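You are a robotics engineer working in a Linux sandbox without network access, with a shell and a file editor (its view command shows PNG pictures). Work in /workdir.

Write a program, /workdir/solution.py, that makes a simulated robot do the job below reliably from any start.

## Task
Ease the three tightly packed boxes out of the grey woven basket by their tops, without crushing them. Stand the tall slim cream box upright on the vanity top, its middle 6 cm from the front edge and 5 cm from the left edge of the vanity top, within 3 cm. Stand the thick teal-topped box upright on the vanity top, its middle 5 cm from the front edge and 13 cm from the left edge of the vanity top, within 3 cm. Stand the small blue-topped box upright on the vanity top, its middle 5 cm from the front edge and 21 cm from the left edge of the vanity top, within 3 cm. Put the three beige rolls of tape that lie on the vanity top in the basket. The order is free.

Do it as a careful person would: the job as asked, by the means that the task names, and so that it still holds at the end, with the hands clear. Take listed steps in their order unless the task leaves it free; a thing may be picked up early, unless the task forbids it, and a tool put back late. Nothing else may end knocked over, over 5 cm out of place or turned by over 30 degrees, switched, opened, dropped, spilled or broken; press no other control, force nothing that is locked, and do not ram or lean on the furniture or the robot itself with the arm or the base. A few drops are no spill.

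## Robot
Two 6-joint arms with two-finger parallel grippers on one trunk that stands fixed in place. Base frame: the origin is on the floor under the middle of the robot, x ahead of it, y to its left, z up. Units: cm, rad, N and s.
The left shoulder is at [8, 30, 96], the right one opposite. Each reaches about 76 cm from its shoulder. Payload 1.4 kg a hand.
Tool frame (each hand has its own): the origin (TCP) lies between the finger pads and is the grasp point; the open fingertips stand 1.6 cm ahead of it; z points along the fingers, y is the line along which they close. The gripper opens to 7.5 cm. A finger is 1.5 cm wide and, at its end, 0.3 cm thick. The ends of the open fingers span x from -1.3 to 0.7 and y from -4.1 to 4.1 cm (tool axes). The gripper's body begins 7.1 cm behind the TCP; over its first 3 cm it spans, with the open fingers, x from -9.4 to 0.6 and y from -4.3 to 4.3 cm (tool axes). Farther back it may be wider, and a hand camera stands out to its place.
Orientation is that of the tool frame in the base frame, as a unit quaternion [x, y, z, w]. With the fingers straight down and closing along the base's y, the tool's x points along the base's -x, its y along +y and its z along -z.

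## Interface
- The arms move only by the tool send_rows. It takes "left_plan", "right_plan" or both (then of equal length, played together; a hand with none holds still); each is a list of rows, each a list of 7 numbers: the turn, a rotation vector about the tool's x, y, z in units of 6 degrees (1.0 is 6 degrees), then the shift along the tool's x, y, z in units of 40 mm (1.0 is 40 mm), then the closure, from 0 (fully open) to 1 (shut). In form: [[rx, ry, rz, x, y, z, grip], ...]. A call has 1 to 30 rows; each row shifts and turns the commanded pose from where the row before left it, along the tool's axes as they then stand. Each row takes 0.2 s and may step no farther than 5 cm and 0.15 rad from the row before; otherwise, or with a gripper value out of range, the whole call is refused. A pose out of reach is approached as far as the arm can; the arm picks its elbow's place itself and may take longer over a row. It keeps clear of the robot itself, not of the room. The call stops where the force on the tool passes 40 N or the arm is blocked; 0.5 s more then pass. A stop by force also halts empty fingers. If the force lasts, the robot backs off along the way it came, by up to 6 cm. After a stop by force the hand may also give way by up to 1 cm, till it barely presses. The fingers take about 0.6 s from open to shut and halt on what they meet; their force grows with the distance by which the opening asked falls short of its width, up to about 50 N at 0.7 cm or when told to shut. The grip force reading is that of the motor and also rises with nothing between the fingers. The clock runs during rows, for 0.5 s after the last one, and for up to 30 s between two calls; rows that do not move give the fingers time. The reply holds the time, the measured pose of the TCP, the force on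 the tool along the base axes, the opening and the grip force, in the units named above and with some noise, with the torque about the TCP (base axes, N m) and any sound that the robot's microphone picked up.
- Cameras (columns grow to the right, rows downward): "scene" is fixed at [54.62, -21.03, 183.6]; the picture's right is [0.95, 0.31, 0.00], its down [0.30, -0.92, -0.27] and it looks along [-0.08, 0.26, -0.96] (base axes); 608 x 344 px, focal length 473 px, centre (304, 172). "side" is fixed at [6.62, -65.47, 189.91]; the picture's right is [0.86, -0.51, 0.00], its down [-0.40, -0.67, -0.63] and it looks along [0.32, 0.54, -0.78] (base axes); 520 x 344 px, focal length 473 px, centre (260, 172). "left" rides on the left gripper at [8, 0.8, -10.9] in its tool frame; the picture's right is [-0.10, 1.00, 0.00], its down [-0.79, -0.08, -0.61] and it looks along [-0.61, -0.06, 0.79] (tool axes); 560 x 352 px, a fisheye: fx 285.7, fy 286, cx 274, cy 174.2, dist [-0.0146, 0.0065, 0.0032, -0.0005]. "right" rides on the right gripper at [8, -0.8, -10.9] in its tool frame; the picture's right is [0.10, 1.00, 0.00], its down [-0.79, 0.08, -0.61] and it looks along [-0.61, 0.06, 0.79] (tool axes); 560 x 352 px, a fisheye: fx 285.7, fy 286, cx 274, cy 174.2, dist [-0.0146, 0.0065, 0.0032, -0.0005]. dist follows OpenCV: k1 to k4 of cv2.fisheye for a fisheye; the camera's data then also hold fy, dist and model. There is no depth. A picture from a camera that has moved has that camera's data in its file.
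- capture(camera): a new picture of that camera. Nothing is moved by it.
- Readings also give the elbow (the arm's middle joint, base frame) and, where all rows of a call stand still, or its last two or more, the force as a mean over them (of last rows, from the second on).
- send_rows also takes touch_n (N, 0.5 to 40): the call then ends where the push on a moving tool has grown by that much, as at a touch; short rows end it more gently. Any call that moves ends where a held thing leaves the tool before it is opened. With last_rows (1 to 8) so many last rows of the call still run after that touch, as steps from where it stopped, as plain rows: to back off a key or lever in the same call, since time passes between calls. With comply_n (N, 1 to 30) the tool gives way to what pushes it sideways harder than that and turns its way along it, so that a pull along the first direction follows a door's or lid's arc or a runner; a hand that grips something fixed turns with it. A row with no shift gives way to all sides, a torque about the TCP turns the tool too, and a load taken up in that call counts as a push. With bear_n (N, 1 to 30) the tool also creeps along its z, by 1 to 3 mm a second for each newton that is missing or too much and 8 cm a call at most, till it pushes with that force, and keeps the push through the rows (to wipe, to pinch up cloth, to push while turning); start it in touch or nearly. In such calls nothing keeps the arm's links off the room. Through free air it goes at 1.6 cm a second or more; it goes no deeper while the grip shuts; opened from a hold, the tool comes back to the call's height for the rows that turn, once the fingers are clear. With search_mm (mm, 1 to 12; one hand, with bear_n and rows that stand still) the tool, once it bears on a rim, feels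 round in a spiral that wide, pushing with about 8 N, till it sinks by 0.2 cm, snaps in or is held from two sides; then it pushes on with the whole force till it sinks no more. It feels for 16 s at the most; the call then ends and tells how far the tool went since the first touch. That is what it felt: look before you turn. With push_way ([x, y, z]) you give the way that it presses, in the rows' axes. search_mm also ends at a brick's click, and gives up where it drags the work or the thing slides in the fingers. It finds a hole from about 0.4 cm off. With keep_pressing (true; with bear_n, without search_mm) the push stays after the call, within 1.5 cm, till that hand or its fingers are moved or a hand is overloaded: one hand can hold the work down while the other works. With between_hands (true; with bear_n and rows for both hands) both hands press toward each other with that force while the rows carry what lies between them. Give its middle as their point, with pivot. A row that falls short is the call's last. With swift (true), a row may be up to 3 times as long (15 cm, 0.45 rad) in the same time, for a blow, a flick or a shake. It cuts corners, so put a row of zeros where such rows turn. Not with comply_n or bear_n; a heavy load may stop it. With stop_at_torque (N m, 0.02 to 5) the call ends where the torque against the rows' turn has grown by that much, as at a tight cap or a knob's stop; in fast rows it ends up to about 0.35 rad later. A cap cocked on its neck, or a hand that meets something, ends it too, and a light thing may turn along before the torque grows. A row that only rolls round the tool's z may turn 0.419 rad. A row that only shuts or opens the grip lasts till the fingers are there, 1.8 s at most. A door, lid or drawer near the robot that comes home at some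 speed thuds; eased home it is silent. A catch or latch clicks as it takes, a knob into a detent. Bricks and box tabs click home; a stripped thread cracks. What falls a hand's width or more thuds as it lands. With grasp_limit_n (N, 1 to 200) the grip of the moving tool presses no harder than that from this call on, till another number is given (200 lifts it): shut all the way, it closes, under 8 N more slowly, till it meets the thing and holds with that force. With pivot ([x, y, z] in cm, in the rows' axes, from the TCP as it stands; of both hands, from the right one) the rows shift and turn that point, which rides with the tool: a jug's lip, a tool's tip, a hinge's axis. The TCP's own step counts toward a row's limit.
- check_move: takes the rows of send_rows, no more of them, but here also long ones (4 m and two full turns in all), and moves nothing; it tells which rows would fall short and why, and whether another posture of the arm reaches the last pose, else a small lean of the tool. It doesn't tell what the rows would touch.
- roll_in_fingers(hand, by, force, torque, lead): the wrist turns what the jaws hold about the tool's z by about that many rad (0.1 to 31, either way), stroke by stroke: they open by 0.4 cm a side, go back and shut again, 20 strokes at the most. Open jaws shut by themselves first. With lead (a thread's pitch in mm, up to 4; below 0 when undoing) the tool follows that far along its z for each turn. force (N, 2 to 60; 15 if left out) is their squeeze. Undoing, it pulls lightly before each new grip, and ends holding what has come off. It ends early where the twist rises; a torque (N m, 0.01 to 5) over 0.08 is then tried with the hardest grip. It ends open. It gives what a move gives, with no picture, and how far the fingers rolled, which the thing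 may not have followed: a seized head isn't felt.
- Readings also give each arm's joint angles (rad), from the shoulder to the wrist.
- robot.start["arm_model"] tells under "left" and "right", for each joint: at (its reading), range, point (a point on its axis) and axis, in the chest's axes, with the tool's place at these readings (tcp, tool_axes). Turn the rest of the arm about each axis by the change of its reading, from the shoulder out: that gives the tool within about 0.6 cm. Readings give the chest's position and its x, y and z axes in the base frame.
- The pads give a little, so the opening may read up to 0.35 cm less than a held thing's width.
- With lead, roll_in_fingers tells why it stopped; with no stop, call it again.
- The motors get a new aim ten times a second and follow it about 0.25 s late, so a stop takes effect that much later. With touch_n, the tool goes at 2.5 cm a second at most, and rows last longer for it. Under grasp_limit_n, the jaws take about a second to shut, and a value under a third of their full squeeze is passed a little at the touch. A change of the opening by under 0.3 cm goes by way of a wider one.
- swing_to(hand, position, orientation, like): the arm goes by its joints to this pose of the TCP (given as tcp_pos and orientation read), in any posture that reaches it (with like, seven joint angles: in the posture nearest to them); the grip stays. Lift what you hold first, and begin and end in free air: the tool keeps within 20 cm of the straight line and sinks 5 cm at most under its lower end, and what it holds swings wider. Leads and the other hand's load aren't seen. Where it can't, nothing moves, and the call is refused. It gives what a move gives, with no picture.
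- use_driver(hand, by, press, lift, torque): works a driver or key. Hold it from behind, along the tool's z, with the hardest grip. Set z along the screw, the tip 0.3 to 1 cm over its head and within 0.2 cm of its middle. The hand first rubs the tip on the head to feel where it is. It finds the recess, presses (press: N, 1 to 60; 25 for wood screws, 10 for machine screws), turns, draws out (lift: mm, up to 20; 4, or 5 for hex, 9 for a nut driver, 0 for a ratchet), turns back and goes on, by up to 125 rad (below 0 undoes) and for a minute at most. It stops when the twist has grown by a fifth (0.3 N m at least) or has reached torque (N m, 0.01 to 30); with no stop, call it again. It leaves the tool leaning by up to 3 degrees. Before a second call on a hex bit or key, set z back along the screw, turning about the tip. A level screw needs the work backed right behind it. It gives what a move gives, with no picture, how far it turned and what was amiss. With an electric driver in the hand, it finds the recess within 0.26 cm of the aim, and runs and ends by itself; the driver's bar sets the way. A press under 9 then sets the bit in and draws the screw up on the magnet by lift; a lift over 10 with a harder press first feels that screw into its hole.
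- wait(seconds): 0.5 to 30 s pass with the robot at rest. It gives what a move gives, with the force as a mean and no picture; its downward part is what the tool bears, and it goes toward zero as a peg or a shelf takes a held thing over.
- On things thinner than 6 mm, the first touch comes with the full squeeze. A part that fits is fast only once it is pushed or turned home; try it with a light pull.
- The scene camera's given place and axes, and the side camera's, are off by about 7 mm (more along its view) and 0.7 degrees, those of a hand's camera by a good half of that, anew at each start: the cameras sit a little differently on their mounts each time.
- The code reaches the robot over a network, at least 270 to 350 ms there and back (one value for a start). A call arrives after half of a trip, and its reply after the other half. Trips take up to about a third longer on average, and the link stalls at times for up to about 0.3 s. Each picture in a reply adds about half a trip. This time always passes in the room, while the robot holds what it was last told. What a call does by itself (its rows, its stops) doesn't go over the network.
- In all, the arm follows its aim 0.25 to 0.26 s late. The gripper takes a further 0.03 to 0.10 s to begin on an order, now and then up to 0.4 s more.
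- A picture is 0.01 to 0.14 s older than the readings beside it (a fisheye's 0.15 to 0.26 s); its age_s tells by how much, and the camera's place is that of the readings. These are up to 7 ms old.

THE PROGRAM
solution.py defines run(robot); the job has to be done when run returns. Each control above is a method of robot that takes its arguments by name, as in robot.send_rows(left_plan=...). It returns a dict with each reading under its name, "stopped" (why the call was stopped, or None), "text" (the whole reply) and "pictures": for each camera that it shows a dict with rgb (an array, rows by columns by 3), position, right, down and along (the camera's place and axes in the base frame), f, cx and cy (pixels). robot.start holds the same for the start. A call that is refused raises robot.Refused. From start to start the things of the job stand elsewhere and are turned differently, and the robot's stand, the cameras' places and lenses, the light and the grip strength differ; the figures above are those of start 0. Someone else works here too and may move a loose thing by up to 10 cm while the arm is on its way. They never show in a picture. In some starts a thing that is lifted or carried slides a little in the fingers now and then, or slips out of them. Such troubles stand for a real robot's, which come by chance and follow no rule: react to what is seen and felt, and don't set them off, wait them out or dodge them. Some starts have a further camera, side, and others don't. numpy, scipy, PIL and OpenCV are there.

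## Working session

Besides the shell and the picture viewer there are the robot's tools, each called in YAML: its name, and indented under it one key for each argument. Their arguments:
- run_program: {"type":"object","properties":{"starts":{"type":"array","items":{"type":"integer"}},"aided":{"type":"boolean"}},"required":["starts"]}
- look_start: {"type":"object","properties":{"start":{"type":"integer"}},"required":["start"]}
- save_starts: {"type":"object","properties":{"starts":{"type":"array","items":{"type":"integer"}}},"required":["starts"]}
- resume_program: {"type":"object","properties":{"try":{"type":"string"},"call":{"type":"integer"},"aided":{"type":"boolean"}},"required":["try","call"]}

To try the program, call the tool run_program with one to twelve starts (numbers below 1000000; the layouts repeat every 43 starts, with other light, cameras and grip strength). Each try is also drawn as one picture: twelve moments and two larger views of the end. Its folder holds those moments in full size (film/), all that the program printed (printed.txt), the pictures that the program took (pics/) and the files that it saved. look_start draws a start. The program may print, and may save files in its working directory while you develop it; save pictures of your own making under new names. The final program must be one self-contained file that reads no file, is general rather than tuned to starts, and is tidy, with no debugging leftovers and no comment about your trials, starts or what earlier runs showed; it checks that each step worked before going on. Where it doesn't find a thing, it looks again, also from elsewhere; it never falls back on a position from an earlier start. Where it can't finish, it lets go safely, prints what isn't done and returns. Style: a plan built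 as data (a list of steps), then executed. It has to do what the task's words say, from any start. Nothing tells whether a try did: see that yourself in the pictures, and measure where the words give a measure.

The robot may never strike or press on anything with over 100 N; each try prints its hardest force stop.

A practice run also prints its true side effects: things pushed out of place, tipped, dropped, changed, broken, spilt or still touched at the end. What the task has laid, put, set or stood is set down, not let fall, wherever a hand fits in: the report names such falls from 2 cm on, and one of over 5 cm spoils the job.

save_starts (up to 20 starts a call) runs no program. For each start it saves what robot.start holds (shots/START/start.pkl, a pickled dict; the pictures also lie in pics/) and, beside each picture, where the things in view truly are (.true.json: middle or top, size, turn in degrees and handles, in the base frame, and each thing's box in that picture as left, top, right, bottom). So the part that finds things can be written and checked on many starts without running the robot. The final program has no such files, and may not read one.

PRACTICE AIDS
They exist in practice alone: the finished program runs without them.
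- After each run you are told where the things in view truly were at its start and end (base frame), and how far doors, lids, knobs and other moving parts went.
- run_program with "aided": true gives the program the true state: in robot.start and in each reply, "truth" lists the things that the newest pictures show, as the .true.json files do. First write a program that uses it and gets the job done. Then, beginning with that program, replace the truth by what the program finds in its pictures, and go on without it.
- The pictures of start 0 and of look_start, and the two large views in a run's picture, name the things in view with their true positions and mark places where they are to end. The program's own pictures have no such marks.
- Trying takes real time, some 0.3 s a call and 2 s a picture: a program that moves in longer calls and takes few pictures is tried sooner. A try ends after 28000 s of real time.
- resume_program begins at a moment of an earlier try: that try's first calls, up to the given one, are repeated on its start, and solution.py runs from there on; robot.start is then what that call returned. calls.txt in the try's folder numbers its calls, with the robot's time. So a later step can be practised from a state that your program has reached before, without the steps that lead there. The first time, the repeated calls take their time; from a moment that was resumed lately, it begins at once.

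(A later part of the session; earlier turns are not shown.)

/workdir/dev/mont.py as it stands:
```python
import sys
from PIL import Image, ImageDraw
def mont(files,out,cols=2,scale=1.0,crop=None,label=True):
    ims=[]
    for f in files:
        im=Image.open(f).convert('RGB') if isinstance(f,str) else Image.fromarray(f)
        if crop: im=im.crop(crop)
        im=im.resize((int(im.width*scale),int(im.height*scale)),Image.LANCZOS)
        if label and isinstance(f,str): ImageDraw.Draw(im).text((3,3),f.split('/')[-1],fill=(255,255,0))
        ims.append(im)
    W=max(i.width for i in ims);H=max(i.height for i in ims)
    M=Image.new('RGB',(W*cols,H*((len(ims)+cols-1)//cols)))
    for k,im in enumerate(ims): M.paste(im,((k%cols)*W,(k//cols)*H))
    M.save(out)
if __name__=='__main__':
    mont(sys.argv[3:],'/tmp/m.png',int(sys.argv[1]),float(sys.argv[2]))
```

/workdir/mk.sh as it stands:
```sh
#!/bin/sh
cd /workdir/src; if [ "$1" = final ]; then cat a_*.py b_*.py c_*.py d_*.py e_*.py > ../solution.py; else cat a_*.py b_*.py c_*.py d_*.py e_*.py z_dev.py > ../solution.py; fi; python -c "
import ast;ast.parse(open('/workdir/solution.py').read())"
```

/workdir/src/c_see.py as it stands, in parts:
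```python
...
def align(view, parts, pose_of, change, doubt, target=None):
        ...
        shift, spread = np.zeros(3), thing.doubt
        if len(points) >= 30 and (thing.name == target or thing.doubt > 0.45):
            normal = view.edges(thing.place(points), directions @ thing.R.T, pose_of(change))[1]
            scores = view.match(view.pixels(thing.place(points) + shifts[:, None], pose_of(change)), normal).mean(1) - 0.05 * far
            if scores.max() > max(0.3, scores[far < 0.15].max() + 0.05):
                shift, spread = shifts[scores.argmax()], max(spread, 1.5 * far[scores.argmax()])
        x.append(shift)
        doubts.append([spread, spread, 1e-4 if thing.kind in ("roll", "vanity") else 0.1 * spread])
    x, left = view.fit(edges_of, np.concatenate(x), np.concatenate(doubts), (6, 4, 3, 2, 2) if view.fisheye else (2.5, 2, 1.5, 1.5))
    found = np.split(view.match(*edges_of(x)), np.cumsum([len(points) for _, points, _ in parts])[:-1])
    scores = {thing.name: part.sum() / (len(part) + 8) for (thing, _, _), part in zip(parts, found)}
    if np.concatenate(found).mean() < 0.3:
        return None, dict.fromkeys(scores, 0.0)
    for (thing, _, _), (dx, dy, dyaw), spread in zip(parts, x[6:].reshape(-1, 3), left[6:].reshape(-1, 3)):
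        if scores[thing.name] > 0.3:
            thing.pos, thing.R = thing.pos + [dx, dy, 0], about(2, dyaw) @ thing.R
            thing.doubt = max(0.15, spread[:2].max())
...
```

```bash
cd /workdir && cat src/e_job.py
```

```text
# ---------------------------------------------------------------- choosing grasps and places

def heading_of(box):
    return (np.degrees(box.yaw) + 90) % 180 - 90


def box_grasp(box, tilt, ahead, depth):
    return grasp_pose(box, heading_of(box), tilt, ahead, box.top - depth)


def roll_grasp(roll, heading, tilt):
    return grasp_pose(roll, heading, tilt, 0.2, TOP + 0.35)


def plan_place(world, box, goal, wish, yaw):
    """The box at the free place nearest to the wish, well within the goal's tolerance."""
    spots = level_lattice(2.0, 0.25) + [*goal, TOP + box.half[2]]
    spots = spots[np.linalg.norm(spots[:, :2] - goal, axis=1) < 2.0]
    for spot in spots[np.argsort(np.linalg.norm(spots[:, :2] - wish, axis=1))]:
        target = box.at(spot, about(2, yaw + box.yaw - np.radians(heading_of(box))))
        skin = target.place(target.skin())
        if all(d.min() > 0.5 for kind, d in world.without(box.name).distances(skin) if kind != "top"):
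            return target
    raise Trouble(f"the place for the {box.name} is taken")


def plan_box(hand, world, box, target):
    """The tilt, place and depth of a grasp at the box's top that suits both taking it and setting it down."""
    others, width = world.without(box.name), 2 * box.half[1]
    lift = UP * (world["basket"].top + 2.2 - box.foot if world.in_basket(box) else 2.0)
    best = (-np.inf, None, None)
    for tilt, ahead, depth in itertools.product(range(30, 91, 3), (1.5, 0.5, -0.7, -1.9), (4.0, 3.0, 2.4, 1.7, 1.1)):
        grasp = box_grasp(box, tilt, ahead, depth)
        place = carried(grasp, box, target)
        taking, leaving = (stack([backed(pose, distance, 45) for distance in (0, 2.5, 5.5)]) for pose in (grasp, place))
        if not hand.reaches(*join([taking, leaving, stack([shifted(grasp, lift), shifted(place, lift)])]), 0.5).all():
            continue
        spare = min(room(hand, others, *taking, width + 1.3).min(), room(hand, others, *leaving, width + 0.9).min(),
                    box.distance(grasp[0] + BODY[:, :3] @ grasp[1].T).min() - 0.8)
        score = 3 * min(spare, 0.05) + 0.2 * min(spare, 1.0) + 0.15 * depth + 0.08 * min(ahead, 0.5) - 0.003 * tilt
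        best = max(best, (score, spare, (tilt, ahead, depth)), key=lambda choice: choice[0])
    if best[1] is None or best[1] < -0.6:
        raise Trouble(f"there is no way to grasp the {box.name}")
    return best[2]


def plan_roll(hand, world, roll):
    """How much room the best grasp of the roll has, and its heading and tilt."""
    choices = np.array(list(itertools.product(range(-60, 41, 5), range(20, 76, 5))))
    ways = [stack([backed(roll_grasp(roll, *choice), distance, 65) for choice in choices]) for distance in (0, 2.5, 5.5)]
    usable = np.all([hand.reaches(*way, 0.5) for way in ways], 0)
    if not usable.any():
        return -np.inf, None
    spare = np.min([room(hand, world.without(roll.name), p[usable], R[usable], 6.3, low=True) for p, R in ways], 0)
    headings, tilts = choices[usable].T
    best = np.argmax(np.minimum(spare, 1.0) - 0.006 * np.abs(tilts - 50) - 0.002 * np.abs(headings + 10))
    return spare[best], choices[usable][best]


def plan_drop(hand, world, earlier):
    """The lowest pose in the basket that the hand can get to with the roll, and the pose above it to begin at."""
    basket = world["basket"]
    spots = basket.place(lattice((1.7, 0.85), (2.4, 0.6), (0, 1)))
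    R = np.array([aim(heading, tilt) for heading in range(-30, 31, 5) for tilt in range(30, 86, 4)])
    spots, R = np.repeat(spots, len(R), 0), np.tile(R, (len(spots), 1, 1))
    p = spots - R @ hand.held.pos
    near = hand.reaches(p + 4 * UP, R, 0.2)
    spots, p, R = spots[near], p[near], R[near]
    sink = np.minimum(headroom(hand, world, p, R, 5.9, hand.held), basket.pos[2] - TOP - 1.8 - 1.4 * len(earlier))
    p = p - sink[:, None] * UP
    above = p + np.maximum(2.0, basket.half[2] + 2.6 + sink)[:, None] * UP
    cost = 1.5 * np.arccos(np.abs((R @ hand.held.R)[:, 2, 2]).clip(0, 1)) - sink + 0.1 * np.linalg.norm(spots - basket.pos, axis=1)
    for before in earlier:
        cost += 0.2 * np.maximum(0, 4 - np.linalg.norm(spots[:, :2] - before[:2], axis=1))
    cost[~(hand.reaches(p, R, 0.5) & hand.reaches(above, R, 0.5))] = np.inf
    if not np.isfinite(cost).any():
        raise Trouble("the hand cannot get to the basket")
    best = cost.argmin()
    return (p[best], R[best]), (above[best], R[best])


# ---------------------------------------------------------------- the work

GRIP_FORCE = {"cream": 15, "teal": 17, "blue": 12, "roll": 15}   # N: firm, and far from what dents a box
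SEEN = 0.25   # how well a thing's edges must match in the hand's picture for it to count as seen


class Job:
    """The robot and what it knows of the scene."""

    def __init__(self, robot):
        self.robot = robot
        self.hand, self.other = Hand(robot, "left"), Hand(robot, "right")
        self.cameras = {name: None for name in ("scene", "side") if name in robot.start["pictures"]}
        self.world = None
        self.origin = None    # the held thing as it stood before it was taken
        self.missing = {}     # things lost from sight, as they were last known
        self.stowed = {}      # where each roll was let go in the basket

    # ---- seeing

    def view(self, camera):
        return View(self.robot.capture(camera=camera)["pictures"][camera])

    def fixed_view(self, camera):
        view = self.view(camera)
        view.pose = self.cameras[camera] or view.pose
        for hand in (self.hand, self.other):
            mask_arm(view, hand)
        return view

    def hand_view(self):
        hand = self.hand
        view = self.view(hand.side)
        if hand.mount is None:
            hand.mount = find_mount(view)[0]
        mask_hand(view, hand.mount, hand.gap)
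        view.pose = camera_pose(hand)
        return view

    def look(self, target=None):
        """Look with the hand's camera. Gives the view; fails if the target should show in it and does not."""
        view = self.hand_view()
        if self.hand.held:
            register_load(self.hand, view)
        scores = register(self.hand, view, [*self.world, self.world.vanity], target)
        if scores.get(target, 1) < SEEN and view.visible(self.world[target], [*self.world, self.world.vanity])[2] > 0.25:
            raise Trouble(f"the {target} is not where it should be")
        return view

    def outlooks(self):
        """Views to find the basket in: the fixed cameras', then the hand's from several places."""
        for camera in self.cameras:
            yield self.fixed_view(camera)
        for y in (20.0, 5.0, -10.0):
            self.hand.move((np.array([34.0, y, 112.0]), aim(0, 30)), speed=3)
            yield self.hand_view()

    def overview_pose(self, basket, aside=0.0):
        return np.array([min(basket.pos[0] - 24.5, 50.0), basket.pos[1] - 3 + aside, 105.0]), aim(0, 45)

    def survey(self):
        """Clear the view, find everything, and bring all the cameras in line with one another."""
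        hand = self.hand
        self.other.move((np.array([28.0, -40.0, 96.0]), aim(0, 0)), speed=3)
        hand.move((np.array([28.0, hand.pose[0][1], 100.0]), aim(0, 5)), speed=3)
        hand.open_to(OPEN)
        for view in self.outlooks():
            score, things = seek_basket(view)
            if score > FOUND["box"]:
                break
        else:
            raise Trouble("the packed basket is not to be seen")
        basket = things[-1]
        for name in ROLLS:
            score, found = seek([view], [model(name)], things, basket.pos, 34)
            if score > FOUND["roll"]:
                things += found
        for aside in (0.0, -5.0, -10.0):
            hand.move(self.overview_pose(basket, aside), speed=3)
            hand.error, hand.sightings, hand.mount = np.zeros(6), [], None
            view = self.hand_view()
            first_bearing(hand, view, things)
            if register(hand, view, things, doubt=(1.0, 0.04)).get("basket", 0) > SEEN:
                break
        else:
            raise Trouble("the hand's camera does not show the basket where the others do")
        views = [view]
        for camera in list(self.cameras):
            view = self.fixed_view(camera)
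            if bring_in_line(view, things) > 0.3:
                self.cameras[camera] = view.pose
                views.append(view)
            else:
                del self.cameras[camera]
        score, vanity = seek_vanity(views, things)
        if score < 0.15:
            raise Trouble("the edges of the vanity top are not to be seen")
        self.world = World(vanity, things)
        self.missing = {name: model(name).at(basket.pos) for name in ROLLS if name not in self.world.things}
        self.update(views)

    def update(self, views):
        """Search the views for what has moved, is missing or has come out of the basket again."""
        world = self.world
        gone = [thing for thing in world if is_gone(views, thing, world)]
        if any(thing.kind == "basket" for thing in gone):
            group = sorted((thing for thing in world if world.in_basket(thing)), key=lambda thing: -thing.top)
            score, found = seek(views, group, world, group[0].pos, 14)
            if score > FOUND["basket"]:
                world = world.including(*found)
                gone = [thing for thing in world if thing.kind != "basket" and is_gone(views, thing, world)]
        self.missing.update({thing.name: thing for thing in gone})
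        world = world.without(*self.missing)
        strays = {name: model(name).at([*spot[:2], TOP]) for name, spot in list(self.stowed.items())[-1:]}
        for name, last in sorted({**self.missing, **strays}.items(), key=lambda item: -item[1].half[2]):
            score, (thing,) = seek(views, [model(name)], world, last.pos, 34 if last.kind == "roll" else 15)
            if score > FOUND[thing.kind]:
                if thing.kind == "box" and world.in_basket(thing):
                    score, (thing,) = best_near(views, [thing.at(thing.pos + BASKET_WALL * UP)], world, 0.6, 0.1, [-2, 0, 2])[1:]
                thing.doubt = 0.6
                world = world.including(thing)
                self.missing.pop(name, None)
                self.stowed.pop(name, None)
        self.world = world
        for view in views:
            if view.fisheye is None:
                refine(view, list(world))

    def check_scene(self):
        """Make sure with a fixed camera that nothing has been moved."""
        for camera in list(self.cameras)[:1]:
            view = self.fixed_view(camera)
            moved = [thing.name for thing in self.world if is_gone([view], thing, self.world)]
            if moved:
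                before = self.world
                self.update([view, *map(self.fixed_view, list(self.cameras)[1:])])
                if any(name in self.missing or np.linalg.norm(self.world[name].pos - before[name].pos) > 0.8 for name in moved):
                    raise Trouble(f"the {moved[0]} has moved")
            refine(view, list(self.world))

    def overview(self):
        """Take the hand out of the way and look at everything with all cameras, again if something is missing."""
        self.update([*map(self.fixed_view, self.cameras)])
        basket = self.world.things.get("basket") or self.missing["basket"]
        for aside in (0.0, -9.0):
            p, R = self.overview_pose(basket, aside)
            self.travel((np.array([min(p[0], self.world.front - 11), p[1], p[2] + 2]), R))
            self.hand.open_to(OPEN)
            self.update([self.look(), *map(self.fixed_view, self.cameras)])
            if not self.missing:
                break

    # ---- handling

    def travel(self, goal, speed=2.5):
        self.hand.move(*route(self.hand, self.world, goal), speed=speed)

    def close_in(self, name, grasp_of, gap, slope):
        """Go to the grasp, looking on the way and following the thing as it is seen."""
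        hand = self.hand
        self.travel(backed(grasp_of(self.world[name]), 7.5, slope))
        hand.open_to(gap)
        self.check_scene()
        for distance in (7.5, 3.0, 0.0):
            for _ in range(4):
                hand.settle(backed(grasp_of(self.world[name]), distance, slope), 0.12 + 0.05 * distance)
                self.look(name)
                if np.linalg.norm(backed(grasp_of(self.world[name]), distance, slope)[0] - hand.pose[0]) < 0.25 + 0.1 * distance:
                    break

    def take(self, name):
        hand, thing = self.hand, self.world[name]
        gap = hand.gap
        hand.shut(GRIP_FORCE[name.split()[0]])
        if abs(hand.gap - 2 * thing.half[1] + 0.15) > 0.55:
            hand.open_to(gap)
            raise Trouble(f"the fingers missed the {name}")
        p, R = hand.pose
        hand.held, self.origin = thing.at((thing.pos - p) @ R * [1, 0, 1], R.T @ thing.R), thing
        if self.world.in_basket(thing):
            for other in filter(self.world.in_basket, self.world):
                other.doubt = 0.6
        self.world = self.world.without(name)

    def holds(self):
        return self.hand.held is not None and self.hand.gap > 2 * self.hand.held.half[1] - 0.8

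    def check_hold(self):
        if not self.holds():
            raise Trouble(f"the {self.origin.name} slipped out")

    def lift_out(self):
        """Ease the held box straight up till its foot is well over the rim, and draw it back from the basket."""
        hand, basket = self.hand, self.world["basket"]
        (x, y, z), R = hand.pose
        hand.move((np.array([x, y, z + 1.3]), R), speed=0.8)
        for _ in range(6):
            heights = hand.pose[0][2] + np.arange(0, min(5.5, basket.top + 3.4 - hand.load.foot), 0.1)
            poses = [(np.array([x, y, height]), R) for height in heights]
            poses = [pose for pose in poses if hand.reaches(*stack([pose]), 0.2)[0]]
            if len(poses) < 6:
                break
            hand.move(poses[-1], speed=0.8)
            self.check_hold()
            self.look()
            if hand.load.top - (hand.pose[0] + hand.pose[1] @ TIP)[2] < 0.5 * self.depth:
                raise Trouble(f"the {self.origin.name} has slid down in the fingers")
        if hand.load.foot < basket.top + 1.0:
            raise Trouble(f"the {self.origin.name} does not clear the rim")
        options = [shifted(hand.pose, side * R[:, 1]) for side in (0, -0.8, 0.8)]
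        clear = options[np.argmax(room(hand, self.world, *stack(options), hand.gap, hand.held).round(1))]
        back = basket.R[:, np.abs(basket.R[0]).argmax()] * np.sign(basket.R[0, np.abs(basket.R[0]).argmax()])
        out = (hand.load.pos - basket.pos) @ back + np.abs(back @ basket.R) @ basket.half + hand.held.half[0] + 1.2
        hand.move(clear, shifted(clear, -out * back), speed=1.2)
        self.check_hold()

    def set_down(self, target):
        """Bring the held thing over its place, lower it till it stands, and let go."""
        hand = self.hand
        for height in (3.0, 1.0):
            self.travel(shifted(carried(hand.pose, hand.load, target), height * UP), speed=1.2)
            self.check_hold()
            self.look()
            if height > 2:
                self.check_scene()
        self.lower(carried(hand.pose, hand.load, target), 3.0)
        self.check_hold()
        self.look()
        self.let_go()

    def lower(self, place, farther):
        """Go down in small steps, to the place and if need be farther, till the hand is held up."""
        hand, sag = self.hand, self.hand.sag
        for height in np.arange(hand.pose[0][2] - place[0][2] - 0.6, -farther, -0.4):
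            if hand.move(shifted(place, height * UP), speed=0.4, free=False)[2] < -0.65:
                hand.sag = self.empty_sag
                hand.move(hand.pose, free=False)
                return
        raise Trouble(f"the {self.origin.name} met no ground")

    def let_go(self):
        hand, load = self.hand, self.hand.load
        floor = TOP + BASKET_WALL * self.world.in_basket(load)
        self.world = self.world.including(load.at([*load.pos[:2], floor + load.half[2]], about(2, load.yaw)))
        hand.held = None
        hand.open_to(2 * load.half[1] + 0.9, rows=3)
        self.back_off()

    def back_off(self):
        for slope in (45, 25, 0):
            pose = backed(self.hand.pose, 5.5, slope)
            if self.hand.reaches(*stack([pose]))[0]:
                self.hand.move(pose, speed=1.0)
                break

    def recover(self):
        """After a trouble: put down what is still held, get clear, and look at everything anew."""
        hand = self.hand
        if hand.held:
            hand.send([[0.0] * 6 + [hand.closure]] * 2)
        if self.holds():
            try:
                self.set_down(self.origin)
            except Trouble:
                if self.holds():
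                    self.lower(hand.pose, hand.load.foot - TOP + 3.0)
                    self.let_go()
        if hand.held:
            load, hand.held = hand.load, None
            if load.kind == "roll" and self.world.in_basket(load):
                self.stowed[load.name] = load.pos
            else:
                self.missing[load.name] = load
        self.back_off()
        self.overview()

    # ---- the kinds of steps

    def stand_box(self, name, goal, wish, yaw):
        self.check_scene()
        box = self.world[name]
        target = plan_place(self.world, box, goal, wish, yaw)
        tilt, ahead, self.depth = plan_box(self.hand, self.world, box, target)
        self.close_in(name, lambda box: box_grasp(box, tilt, ahead, self.depth), 2 * box.half[1] + 1.3, 45)
        self.empty_sag = self.hand.sag
        self.take(name)
        if self.world.in_basket(self.origin):
            self.lift_out()
        self.set_down(target)
        self.look(name)

    def stow_roll(self):
        hand = self.hand
        self.check_scene()
        plans = {roll.name: plan_roll(hand, self.world, roll) for roll in self.world if roll.kind == "roll"}
        if not plans:
            raise Trouble("no further roll is to be seen")
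        name = max(plans, key=lambda name: plans[name][0])
        spare, choice = plans[name]
        if spare < -0.8:
            raise Trouble("there is no way to grasp a roll")
        self.close_in(name, lambda roll: roll_grasp(roll, *choice), 6.3 + np.clip(spare - 0.4, 0, 0.8), 65)
        self.empty_sag = self.hand.sag
        self.take(name)
        hand.move(backed(hand.pose, 4.0, 75), speed=1.0)
        for speed in (1.8, 1.0):
            self.check_hold()
            low, above = plan_drop(hand, self.world, self.stowed.values())
            self.travel(above, speed)
            self.check_hold()
            if speed > 1:
                self.look()
                self.check_scene()
        hand.settle(above, 0.2)
        hand.move(low, speed=0.7)
        self.check_hold()
        self.stowed[name], hand.held = hand.load.pos, None
        hand.open_to(5.9, rows=2)
        hand.move(above, speed=1.0)


# ---------------------------------------------------------------- the plan

class Stand(NamedTuple):
    """Stand a box that far from the front and left edges; aside and yaw leave room for the hand."""
    box: str
    front: float
    left: float
    aside: tuple
    yaw: float

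    def goal(self, world):
        return np.array([world.front + self.front, world.left - self.left])

    def is_done(self, job):
        box = job.world.things.get(self.box)
        return box is not None and np.linalg.norm(box.pos[:2] - self.goal(job.world)) < 2.4

    def do(self, job):
        goal = self.goal(job.world)
        job.stand_box(self.box, goal, goal + self.aside, np.radians(self.yaw))

    def __str__(self):
        return f"stand the {self.box} box {self.front} cm from the front edge and {self.left} cm from the left edge"


class Stow(NamedTuple):
    """Put a roll in the basket, to make that many."""
    count: int

    def is_done(self, job):
        return len(job.stowed) >= self.count

    def do(self, job):
        job.stow_roll()

    def __str__(self):
        return f"put roll {self.count} of {len(ROLLS)} in the basket"


PLAN = [Stand("cream", 6, 5, (0.0, -0.1), 6),
        Stand("teal", 5, 13, (-0.3, 1.0), 0),
        Stand("blue", 5, 21, (-0.4, 1.2), 0),
        Stow(1), Stow(2), Stow(3)]
ROUNDS, TRIES = 3, 3


def execute(job, plan):
    """Do each step that is not done, and go through the plan again till a last look finds all of it done."""
    for _ in range(ROUNDS):
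        for step in plan:
            for _ in range(TRIES):
                if step.is_done(job):
                    break
                try:
                    step.do(job)
                except Trouble as trouble:
                    print(f"{step}: {trouble}")
                    job.recover()
        job.overview()
        if all(step.is_done(job) for step in plan):
            break


def run(robot):
    job = Job(robot)
    try:
        job.survey()
        execute(job, PLAN)
    except Trouble as trouble:
        print("giving up:", trouble)
    for step in PLAN:
        if job.world is None or not step.is_done(job):
            print("not done:", step)
```

```bash
cd /workdir && cat src/z_dev.py; cat lg; cat dev/rp.py
```

```text
# ======== development logging ========
import pickle, copy, time, traceback
NAMES={'scent refill box':'cream','cotton buds box':'teal','gauze box':'blue','woven basket':'basket'}
def dev_things(truth):
    out=[];k=0
    for x in truth:
        n=NAMES.get(x['name'])
        if n=='basket': out.append(Thing(n,'basket',BASKET,x['centre'],np.radians(x['yaw']+90)))
        elif n: out.append(Thing(n,'box',BOXES[n],x['centre'],np.radians(x['yaw'])))
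        elif 'tape roll' in x['name']: k+=1; out.append(Thing(f'roll {k}','roll',ROLL,x['centre']))
    return out
LOG=[]; LAST={}; OUT=[]
def say(*a): OUT.append(' '.join(str(x) for x in a))
def fmt(v,n=1): return '['+' '.join(f'{x:.{n}f}' for x in v)+']'
class Spy:
    def __init__(s,r): s.r=r; s.t=0; s.truth=r.start.get('truth'); s.job=None; s.note(r.start)
    def __getattr__(s,n): return getattr(s.r,n)
    def note(s,d):
        s.t=d.get('time_s',s.t)
        if 'left_joint angles' in d: s.q=d['left_joint angles']
        if 'heard' in d.get('text',''): say('   HEARD',s.t,d['text'][d['text'].index('heard'):][:60].split('\n')[0])
        if d.get('truth') and d.get('pictures'):
            s.truth=d['truth']
            for x in d['truth']:
                n=NAMES.get(x['name'])
                if 'tape roll' in x['name']:
                    rs=[k for k in LAST if k.startswith('r')]; c=np.array(x['centre'])
                    near=[k for k in rs if np.linalg.norm(LAST[k][0]-c)<0.3]
                    if not near: LAST[f'r{len(LAST)}']=(c,0,0); s.t and say('      ~roll',x['centre'],x['tilt'])
                elif n:
                    now=(np.array(x['centre']),x['yaw'],x['tilt'])
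                    if n in LAST and (np.linalg.norm(LAST[n][0]-now[0])>.25 or abs(LAST[n][1]-now[1])>2 or abs(LAST[n][2]-now[2])>1): say('      ~'+n,x['centre'],x['yaw'],x['tilt']); LAST[n]=now
                    LAST.setdefault(n,now)
    def send_rows(s,**k):
        d=s.r.send_rows(**k); s.note(d)
        if d['stopped']: say('   STOP',s.t,d['stopped'][:120])
        return d
    def capture(s,camera):
        d=s.r.capture(camera=camera); s.note(d); j=s.job; h=j.hand
        LOG.append(dict(cam=camera,cams=dict(j.cameras),q=s.q,pic=d['pictures'][camera],truth=d.get('truth'),t=s.t,step=getattr(j,'dev_step',None),
            hand=copy.deepcopy(dict(error=h.error,sightings=h.sightings,mount=h.mount,reading=h.reading,gap=h.gap,elbow=h.elbow,held=h.held and h.held.__dict__)),
            world=j.world and (j.world.front,j.world.left,copy.deepcopy([t.__dict__ for t in j.world.things.values()]))))
        return d
def wrap(cls,name,post=None,pre=None):
    f=getattr(cls,name)
    def g(self,*a,**k):
        pre and pre(self,*a,**k); t=time.process_time()
        try: r=f(self,*a,**k)
        except Trouble as e: say('   TROUBLE in',name,e); raise
        post and post(self,r,time.process_time()-t,*a,**k); return r
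    setattr(cls,name,g)
def _init(j,r,t,robot): robot.job=j
wrap(Job,'__init__',_init)
def wrapf(name,post):
    f=globals()[name]
    def g(*a,**k):
        t=time.process_time()
        try: r=f(*a,**k)
        except Trouble as e: say('   TROUBLE in',name,e); raise
        post(r,time.process_time()-t,*a,**k); return r
    globals()[name]=g
JOB=[]
def off(th):
    j=JOB[0]; c=[x for x in dev_things(j.robot.truth or []) if x.kind==th.kind and (x.kind=='roll' or x.name==th.name)]
    return min((th.pos-x.pos for x in c),key=np.linalg.norm)-getattr(j,'dev_shift',0) if c else None
def _reg(r,t,h,view,things,*a,**k):
    j=JOB[0]; s=''
    for th in things:
        if th.name in r:
            e=off(th); s+=f' {th.name[0]+th.name[-1]}:{r[th.name]:.2f}'+(fmt(e[:2]) if e is not None and np.abs(e[:2]).max()>.45 else '')
    say(f'  look#{len(LOG)-1} t{j.robot.t:.0f} at',fmt(h.pose[0]),'err',fmt(h.error[:3]),fmt(np.degrees(h.error[3:])),s)
wrapf('register',_reg)
def _load(r,t,h,view):
    e=off(h.load); tilt=np.degrees(np.arctan2(h.load.R[0,2],h.load.R[2,2]))
    say(f'    load {r:.2f} depth {h.load.top-(h.pose[0]+h.pose[1]@TIP)[2]:.1f} tilt {tilt:.0f}','' if e is None else 'off'+fmt(e),f'{t:.1f}s')
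wrapf('register_load',_load)
def _surv(j,r,t):
    tr=j.robot.start.get('truth')
    if tr:
        j.robot.truth=tr; j.dev_shift=off(j.world['basket']); v=[x for x in tr if 'vanity' in x['name']][0]['top']
        say('  survey shift',fmt(j.dev_shift),'F,L off',fmt(np.array([j.world.front-v[0]+14,j.world.left-v[1]-11.5])-j.dev_shift[:2]),list(j.cameras),list(j.missing),f'{t:.0f}s')
wrap(Job,'survey',_surv,lambda j:JOB.append(j))
def _step(n):
    def f(j,*a,**k): j.dev_step=(n,*a[:1]); say('==',n,*a[:1],f't{j.robot.t:.0f}')
    return f
for _n in ('stand_box','stow_roll','recover','overview'): wrap(Job,_n,pre=_step(_n))
wrapf('plan_box',lambda r,t,*a:say('  plan_box',r,f'{t:.1f}s'))
wrapf('plan_roll',lambda r,t,h,w,roll:say('  plan_roll',roll.name,fmt(roll.pos),round(float(r[0]),2),r[1]))
wrapf('plan_drop',lambda r,t,h,w,e:say('  plan_drop',fmt(r[0][0]-w['basket'].pos*[1,1,0]),'az %.0f tilt %.0f'%(np.degrees(np.arctan2(r[0][1][1,2],r[0][1][0,2])),np.degrees(np.arccos(-r[0][1][2,2])))))
wrapf('is_gone',lambda r,t,views,th,o:r and say('    GONE',th.name,f'#{len(LOG)-1}',len(views)))
wrapf('seek',lambda r,t,views,g,*a:(r[0]>.3 or g[0].kind!='roll') and say('    seek',g[0].name,f'{r[0]:.2f}',fmt(r[1][0].pos),f'{np.degrees(r[1][0].yaw):.0f}'))
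for _n in ('seek_basket','seek_vanity','find_mount'): wrapf(_n,lambda r,t,*a,n=_n:say('   ',n,f"{r[1] if n=='find_mount' else r[0]:.2f}"))
for _n in ('first_bearing','bring_in_line'): wrapf(_n,lambda r,t,*a,n=_n:say('   ',n,f"{r:.2f}"))
wrap(Job,'take',lambda j,r,t,*a,**k:say('  take',a[0],'gap',j.hand.gap))
def _refine(r,t,view,things):
    s=''
    for th in things:
        if th.name in r:
            e=off(th); s+=f' {th.name[0]+th.name[-1]}:{r[th.name]:.2f}'+(fmt(e[:2]) if e is not None and np.abs(e[:2]).max()>.45 else '')
    say(f'  look#{len(LOG)-1} fixed',s)
wrapf('refine',_refine)
MOVES=[]
def _pre(h,*a,**k): h.dev_q0=inverse(h.side,*stack([h.reading]))[0][0]
def _move(h,r,t,*a,**k):
    if h.side=='left': MOVES.append(dict(q0=h.dev_q0,goal=h.joints(*stack([a[-1]]))[0][0],cmd=inverse(h.side,*stack([h.command]))[0][0],end=inverse(h.side,*stack([h.reading]))[0][0],held=h.held and h.held.name,k=k,left=r,n=len(a),play=h.play,sag=h.sag))
    if h.side=='left' and (np.linalg.norm(r)>.75 or DEV_ALL): say('    move',fmt(a[-1][0]),'left',fmt(r,2),'gap',h.gap,k)
DEV_ALL=False
wrap(Hand,'move',_move,_pre)
_run=run
def run(robot):
    spy=Spy(robot)
    try: _run(spy)
    except Exception: say(traceback.format_exc()); print(traceback.format_exc()[-900:])
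    finally:
        say('end t',spy.t); pickle.dump(MOVES,open('moves.pkl','wb')); pickle.dump(LOG,open('log.pkl','wb')); open('log.txt','w').write('\n'.join(OUT)+'\n')
#!/bin/sh
# brief log: only troubles and notable lines
for r in "$@"; do d=$(ls -d /workdir/runs/*$r | tail -1); echo "#### $d"; grep -v -E "^  look|plan_roll|plan_drop|^    load 0\.[4-9].*tilt -?[0-3] |^    (find_mount|first_bearing|bring_in_line|seek_)" $d/log.txt | cut -c1-150; done
import sys,glob,os; sys.path[:0]=['/workdir','/workdir/dev']
from solution import *
import solution as S
from mont import mont
S.JOB.append(type('J',(),dict(robot=type('R',(),dict(truth=[],t=0))))())
np.set_printoptions(precision=2,suppress=True,linewidth=170)
def rundir(r): return sorted(glob.glob(f'/workdir/runs/*{r}'))[-1]
def getlog(r): return pickle.load(open(rundir(r)+'/log.pkl','rb'))
def mk(d):
    t=Thing.__new__(Thing); t.__dict__.update(copy.deepcopy(d)); return t
def state(e,side='left'):
    h=Hand.__new__(Hand); h.side=e['cam'] if e['cam'] in SIGN else side; h.__dict__.update(copy.deepcopy(e['hand'])); h.held=h.held and mk(h.held)
    if isinstance(h.sightings,int): h.sightings=[]; h.__dict__.pop('usual_error',0)
    w=e['world'] and World(vanity_at(*e['world'][:2]),[mk(d) for d in e['world'][2]])
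    return h,w
def overlay(v,things,sc=2,flip=True,extra=None):
    im=cv2.resize(v.rgb,None,fx=sc,fy=sc,interpolation=cv2.INTER_CUBIC); im=(255*(im/255.)**.75).astype(np.uint8)
    for t in things:
        P,T=v.visible(t,things)[:2]
        if len(P):
            uv,n=v.edges(t.place(P),T@t.R.T); m=v.match(uv,n)
            for (u,w),x in zip(uv,m): cv2.circle(im,(int((u+.5)*sc),int((w+.5)*sc)),1 if sc>1 else 0,(0,255,0) if x>.3 else (255,0,0),-1)
    return np.ascontiguousarray(im[::-1,::-1]) if flip else im
def after(Lg,k,sc=1.5):
    e=Lg[k]; h,w=state(e); v=View(e['pic'])
    if e['cam'] not in SIGN:
        v.pose=e.get('cams',{}).get(e['cam']) or v.pose
        if hasattr(h,'elbow'): mask_arm(v,h)
        return overlay(v,[w.vanity,*w] if w else [],sc,False)
    mask_hand(v,h.mount,h.gap); h.held and register_load(h,v); v.pose=camera_pose(h); r=register(h,v,[*w,w.vanity]); return overlay(v,[w.vanity]+list(w.things.values())+([h.load] if h.held else []),sc)
if __name__=='__main__':
    Lg=getlog(sys.argv[1]); ks=[int(a) for a in sys.argv[2:]]
    mont([after(Lg,k,1.5 if len(ks)<=4 else 1) for k in ks],'/tmp/m.png',2 if len(ks)<=4 else 3)
import json
def shot(s):
    d=pickle.load(open(f'/workdir/shots/{s}/start.pkl','rb'))
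    t=json.load(open(f'/workdir/shots/{s}/pics/000_scene.true.json'))['things']
    v=[x for x in t if 'vanity' in x['name']][0]['top']
    return d,t,v[0]-14,v[1]+11.5
def truecam(v,things):
    P,T=room_edges(v,things); n=v.edges(P,T)[1]; g=np.c_[lattice((4,.2),(4,.2)),np.zeros(41*41)]
    x=np.r_[g[v.match(v.pixels(P-g[:,None]),n).mean(1).argmax()],0,0,0]
    x,_=v.fit(lambda x:v.edges(P,T,nudged(v.pose,x)),x,[1,1,1.5,.012,.012,.012],(3,2,2,1.5),1.0); v.pose=nudged(v.pose,x); return x
```

```bash
cd /workdir && sed -i 's/(6, 4, 3, 2, 2) if view.fisheye else (2.5, 2, 1.5, 1.5)/(2.5, 2, 1.5, 1.5) if view.fisheye is None else (6, 4, 3, 2, 2)/' src/c_see.py && ./mk.sh && python dev/rp.py 021_start4 51 52 60 11 && cp -r src bak/src2 && ls runs
```

```text
004_start2
005_start18
006_start2
007_start2
008_start2
009_start2
010_start1
010_start12
010_start24
010_start30
010_start4
010_start8
011_start14
011_start18
011_start3
012_start2
013_start12
013_start18
013_start4
013_start7
014_start4
015_start12
016_start4
017_start12
018_start4
019_start4
020_start4
021_start12
021_start18
021_start4
```

View /tmp/m.png

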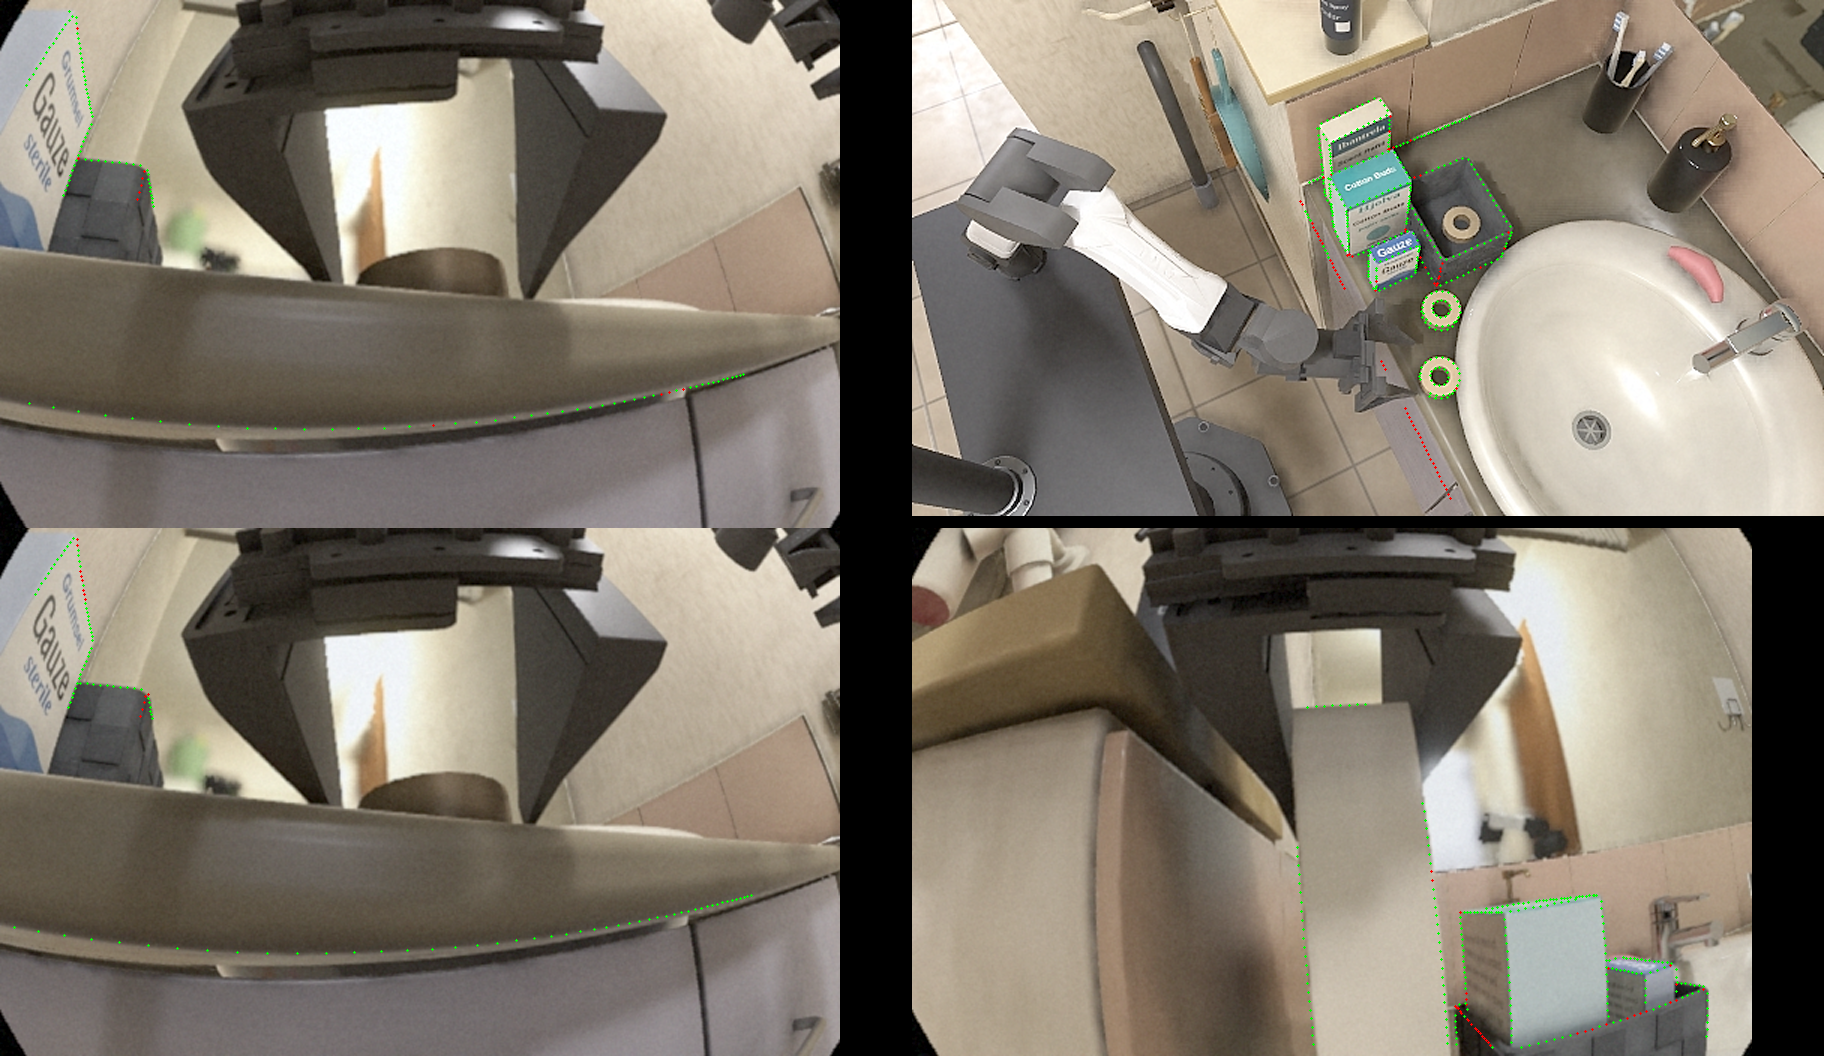

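```bash
cd /workdir && ./lg 021_start4 | head -70; grep survey runs/021*/log.txt
```

```text
#### /workdir/runs/021_start4
    seek roll 1 0.80 [54.7 -1.1 85.8] 0
    seek roll 2 0.79 [48.9 -2.0 85.8] 0
    seek roll 3 0.74 [50.1 -9.2 85.8] 0
  survey shift [-0.8 1.5 0.0] F,L off [-0.0 0.0] ['scene', 'side'] [] 5s
== stand_box cream t12
  plan_box (69, 0.5, 3.0) 0.6s
  take cream gap 2.93
    move [61.0 7.6 103.2] left [0.23 -0.09 0.84] gap 2.93 {'speed': 0.8}
      ~cream [62.2, 6.2, 99.7] -1.0 0
      ~cream [62.2, 6.1, 104.9] -1.0 0
      ~cream [62.2, 6.2, 106.1] 0.0 0
      ~cream [52.4, 19.9, 96.8] 5.0 1
      ~cream [52.8, 20.3, 94.9] 6.0 1
    move [51.5 21.4 101.0] left [-0.25 0.02 -0.92] gap 2.93 {'speed': 0.4, 'free': False}
      ~cream [53.2, 20.0, 94.2] 5.0 1
      ~cream [53.4, 19.7, 94.1] 4.0 0
== stand_box teal t59
  plan_box (66, 0.5, 4.0) 0.6s
  take teal gap 5.3
    move [61.0 12.3 99.0] left [0.19 -0.16 1.16] gap 5.3 {'speed': 0.8}
    move [61.0 12.3 103.3] left [0.14 -0.12 0.75] gap 5.3 {'speed': 0.8}
      ~teal [61.9, 10.8, 97.6] 0.0 2
      ~blue [61.9, 3.5, 90.3] 0.0 0
      ~basket [61.9, 7.7, 89.4] -90.0 0
      ~teal [62.2, 10.9, 102.6] 0.0 0
      ~teal [62.2, 10.9, 104.6] 0.0 0
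      ~teal [51.6, 12.8, 94.9] -1.0 1
      ~teal [51.9, 12.9, 93.6] -1.0 1
    move [50.3 14.5 96.9] left [-0.33 0.10 -0.98] gap 5.28 {'speed': 0.4, 'free': False}
      ~teal [52.1, 13.1, 92.5] 0.0 1
== stand_box blue t109
  plan_box (60, 0.5, 1.1) 0.7s
  take blue gap 2.3
      ~blue [62.0, 3.4, 96.4] 0.0 0
      ~blue [61.9, 3.5, 101.8] 0.0 0
      ~blue [51.5, 5.3, 92.8] -1.0 2
      ~blue [51.4, 5.4, 91.2] -1.0 1
    move [50.4 6.7 94.1] left [-0.26 0.16 -0.88] gap 2.3 {'speed': 0.4, 'free': False}
      ~blue [51.8, 5.2, 90.0] -1.0 1
== stow_roll t157
  take roll 2 gap 4.78
      ~roll [62.6, 7.0, 96.9] 1
== stow_roll t199
      ~basket [62.1, 7.3, 89.4] -90.0 0
      ~roll [64.2, 7.6, 86.2] 0
   TROUBLE in stow_roll the roll 3 is not where it was
== recover t210
== overview t213
== stow_roll t218
   TROUBLE in stow_roll the roll 3 is not where it was
== recover t232
== overview t235
== stow_roll t240
   TROUBLE in stow_roll the roll 3 is not where it was
== recover t254
== overview t257
== stow_roll t262
   TROUBLE in stow_roll the roll 3 is not where it was
== recover t276
== overview t278
== stow_roll t284
   TROUBLE in stow_roll the roll 3 is not where it was
== recover t297
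== overview t299
== stow_roll t304
   TROUBLE in stow_roll the roll 3 is not where it was
== recover t319
== overview t322
== overview t327
runs/021_start12/log.txt:  survey shift [-0.7 -1.9 0.0] F,L off [-0.1 -0.4] ['scene', 'side'] [] 6s
runs/021_start18/log.txt:  survey shift [-0.6 1.3 0.0] F,L off [-0.1 -0.1] ['scene', 'side'] [] 6s
runs/021_start4/log.txt:  survey shift [-0.8 1.5 0.0] F,L off [-0.0 0.0] ['scene', 'side'] [] 5s
```

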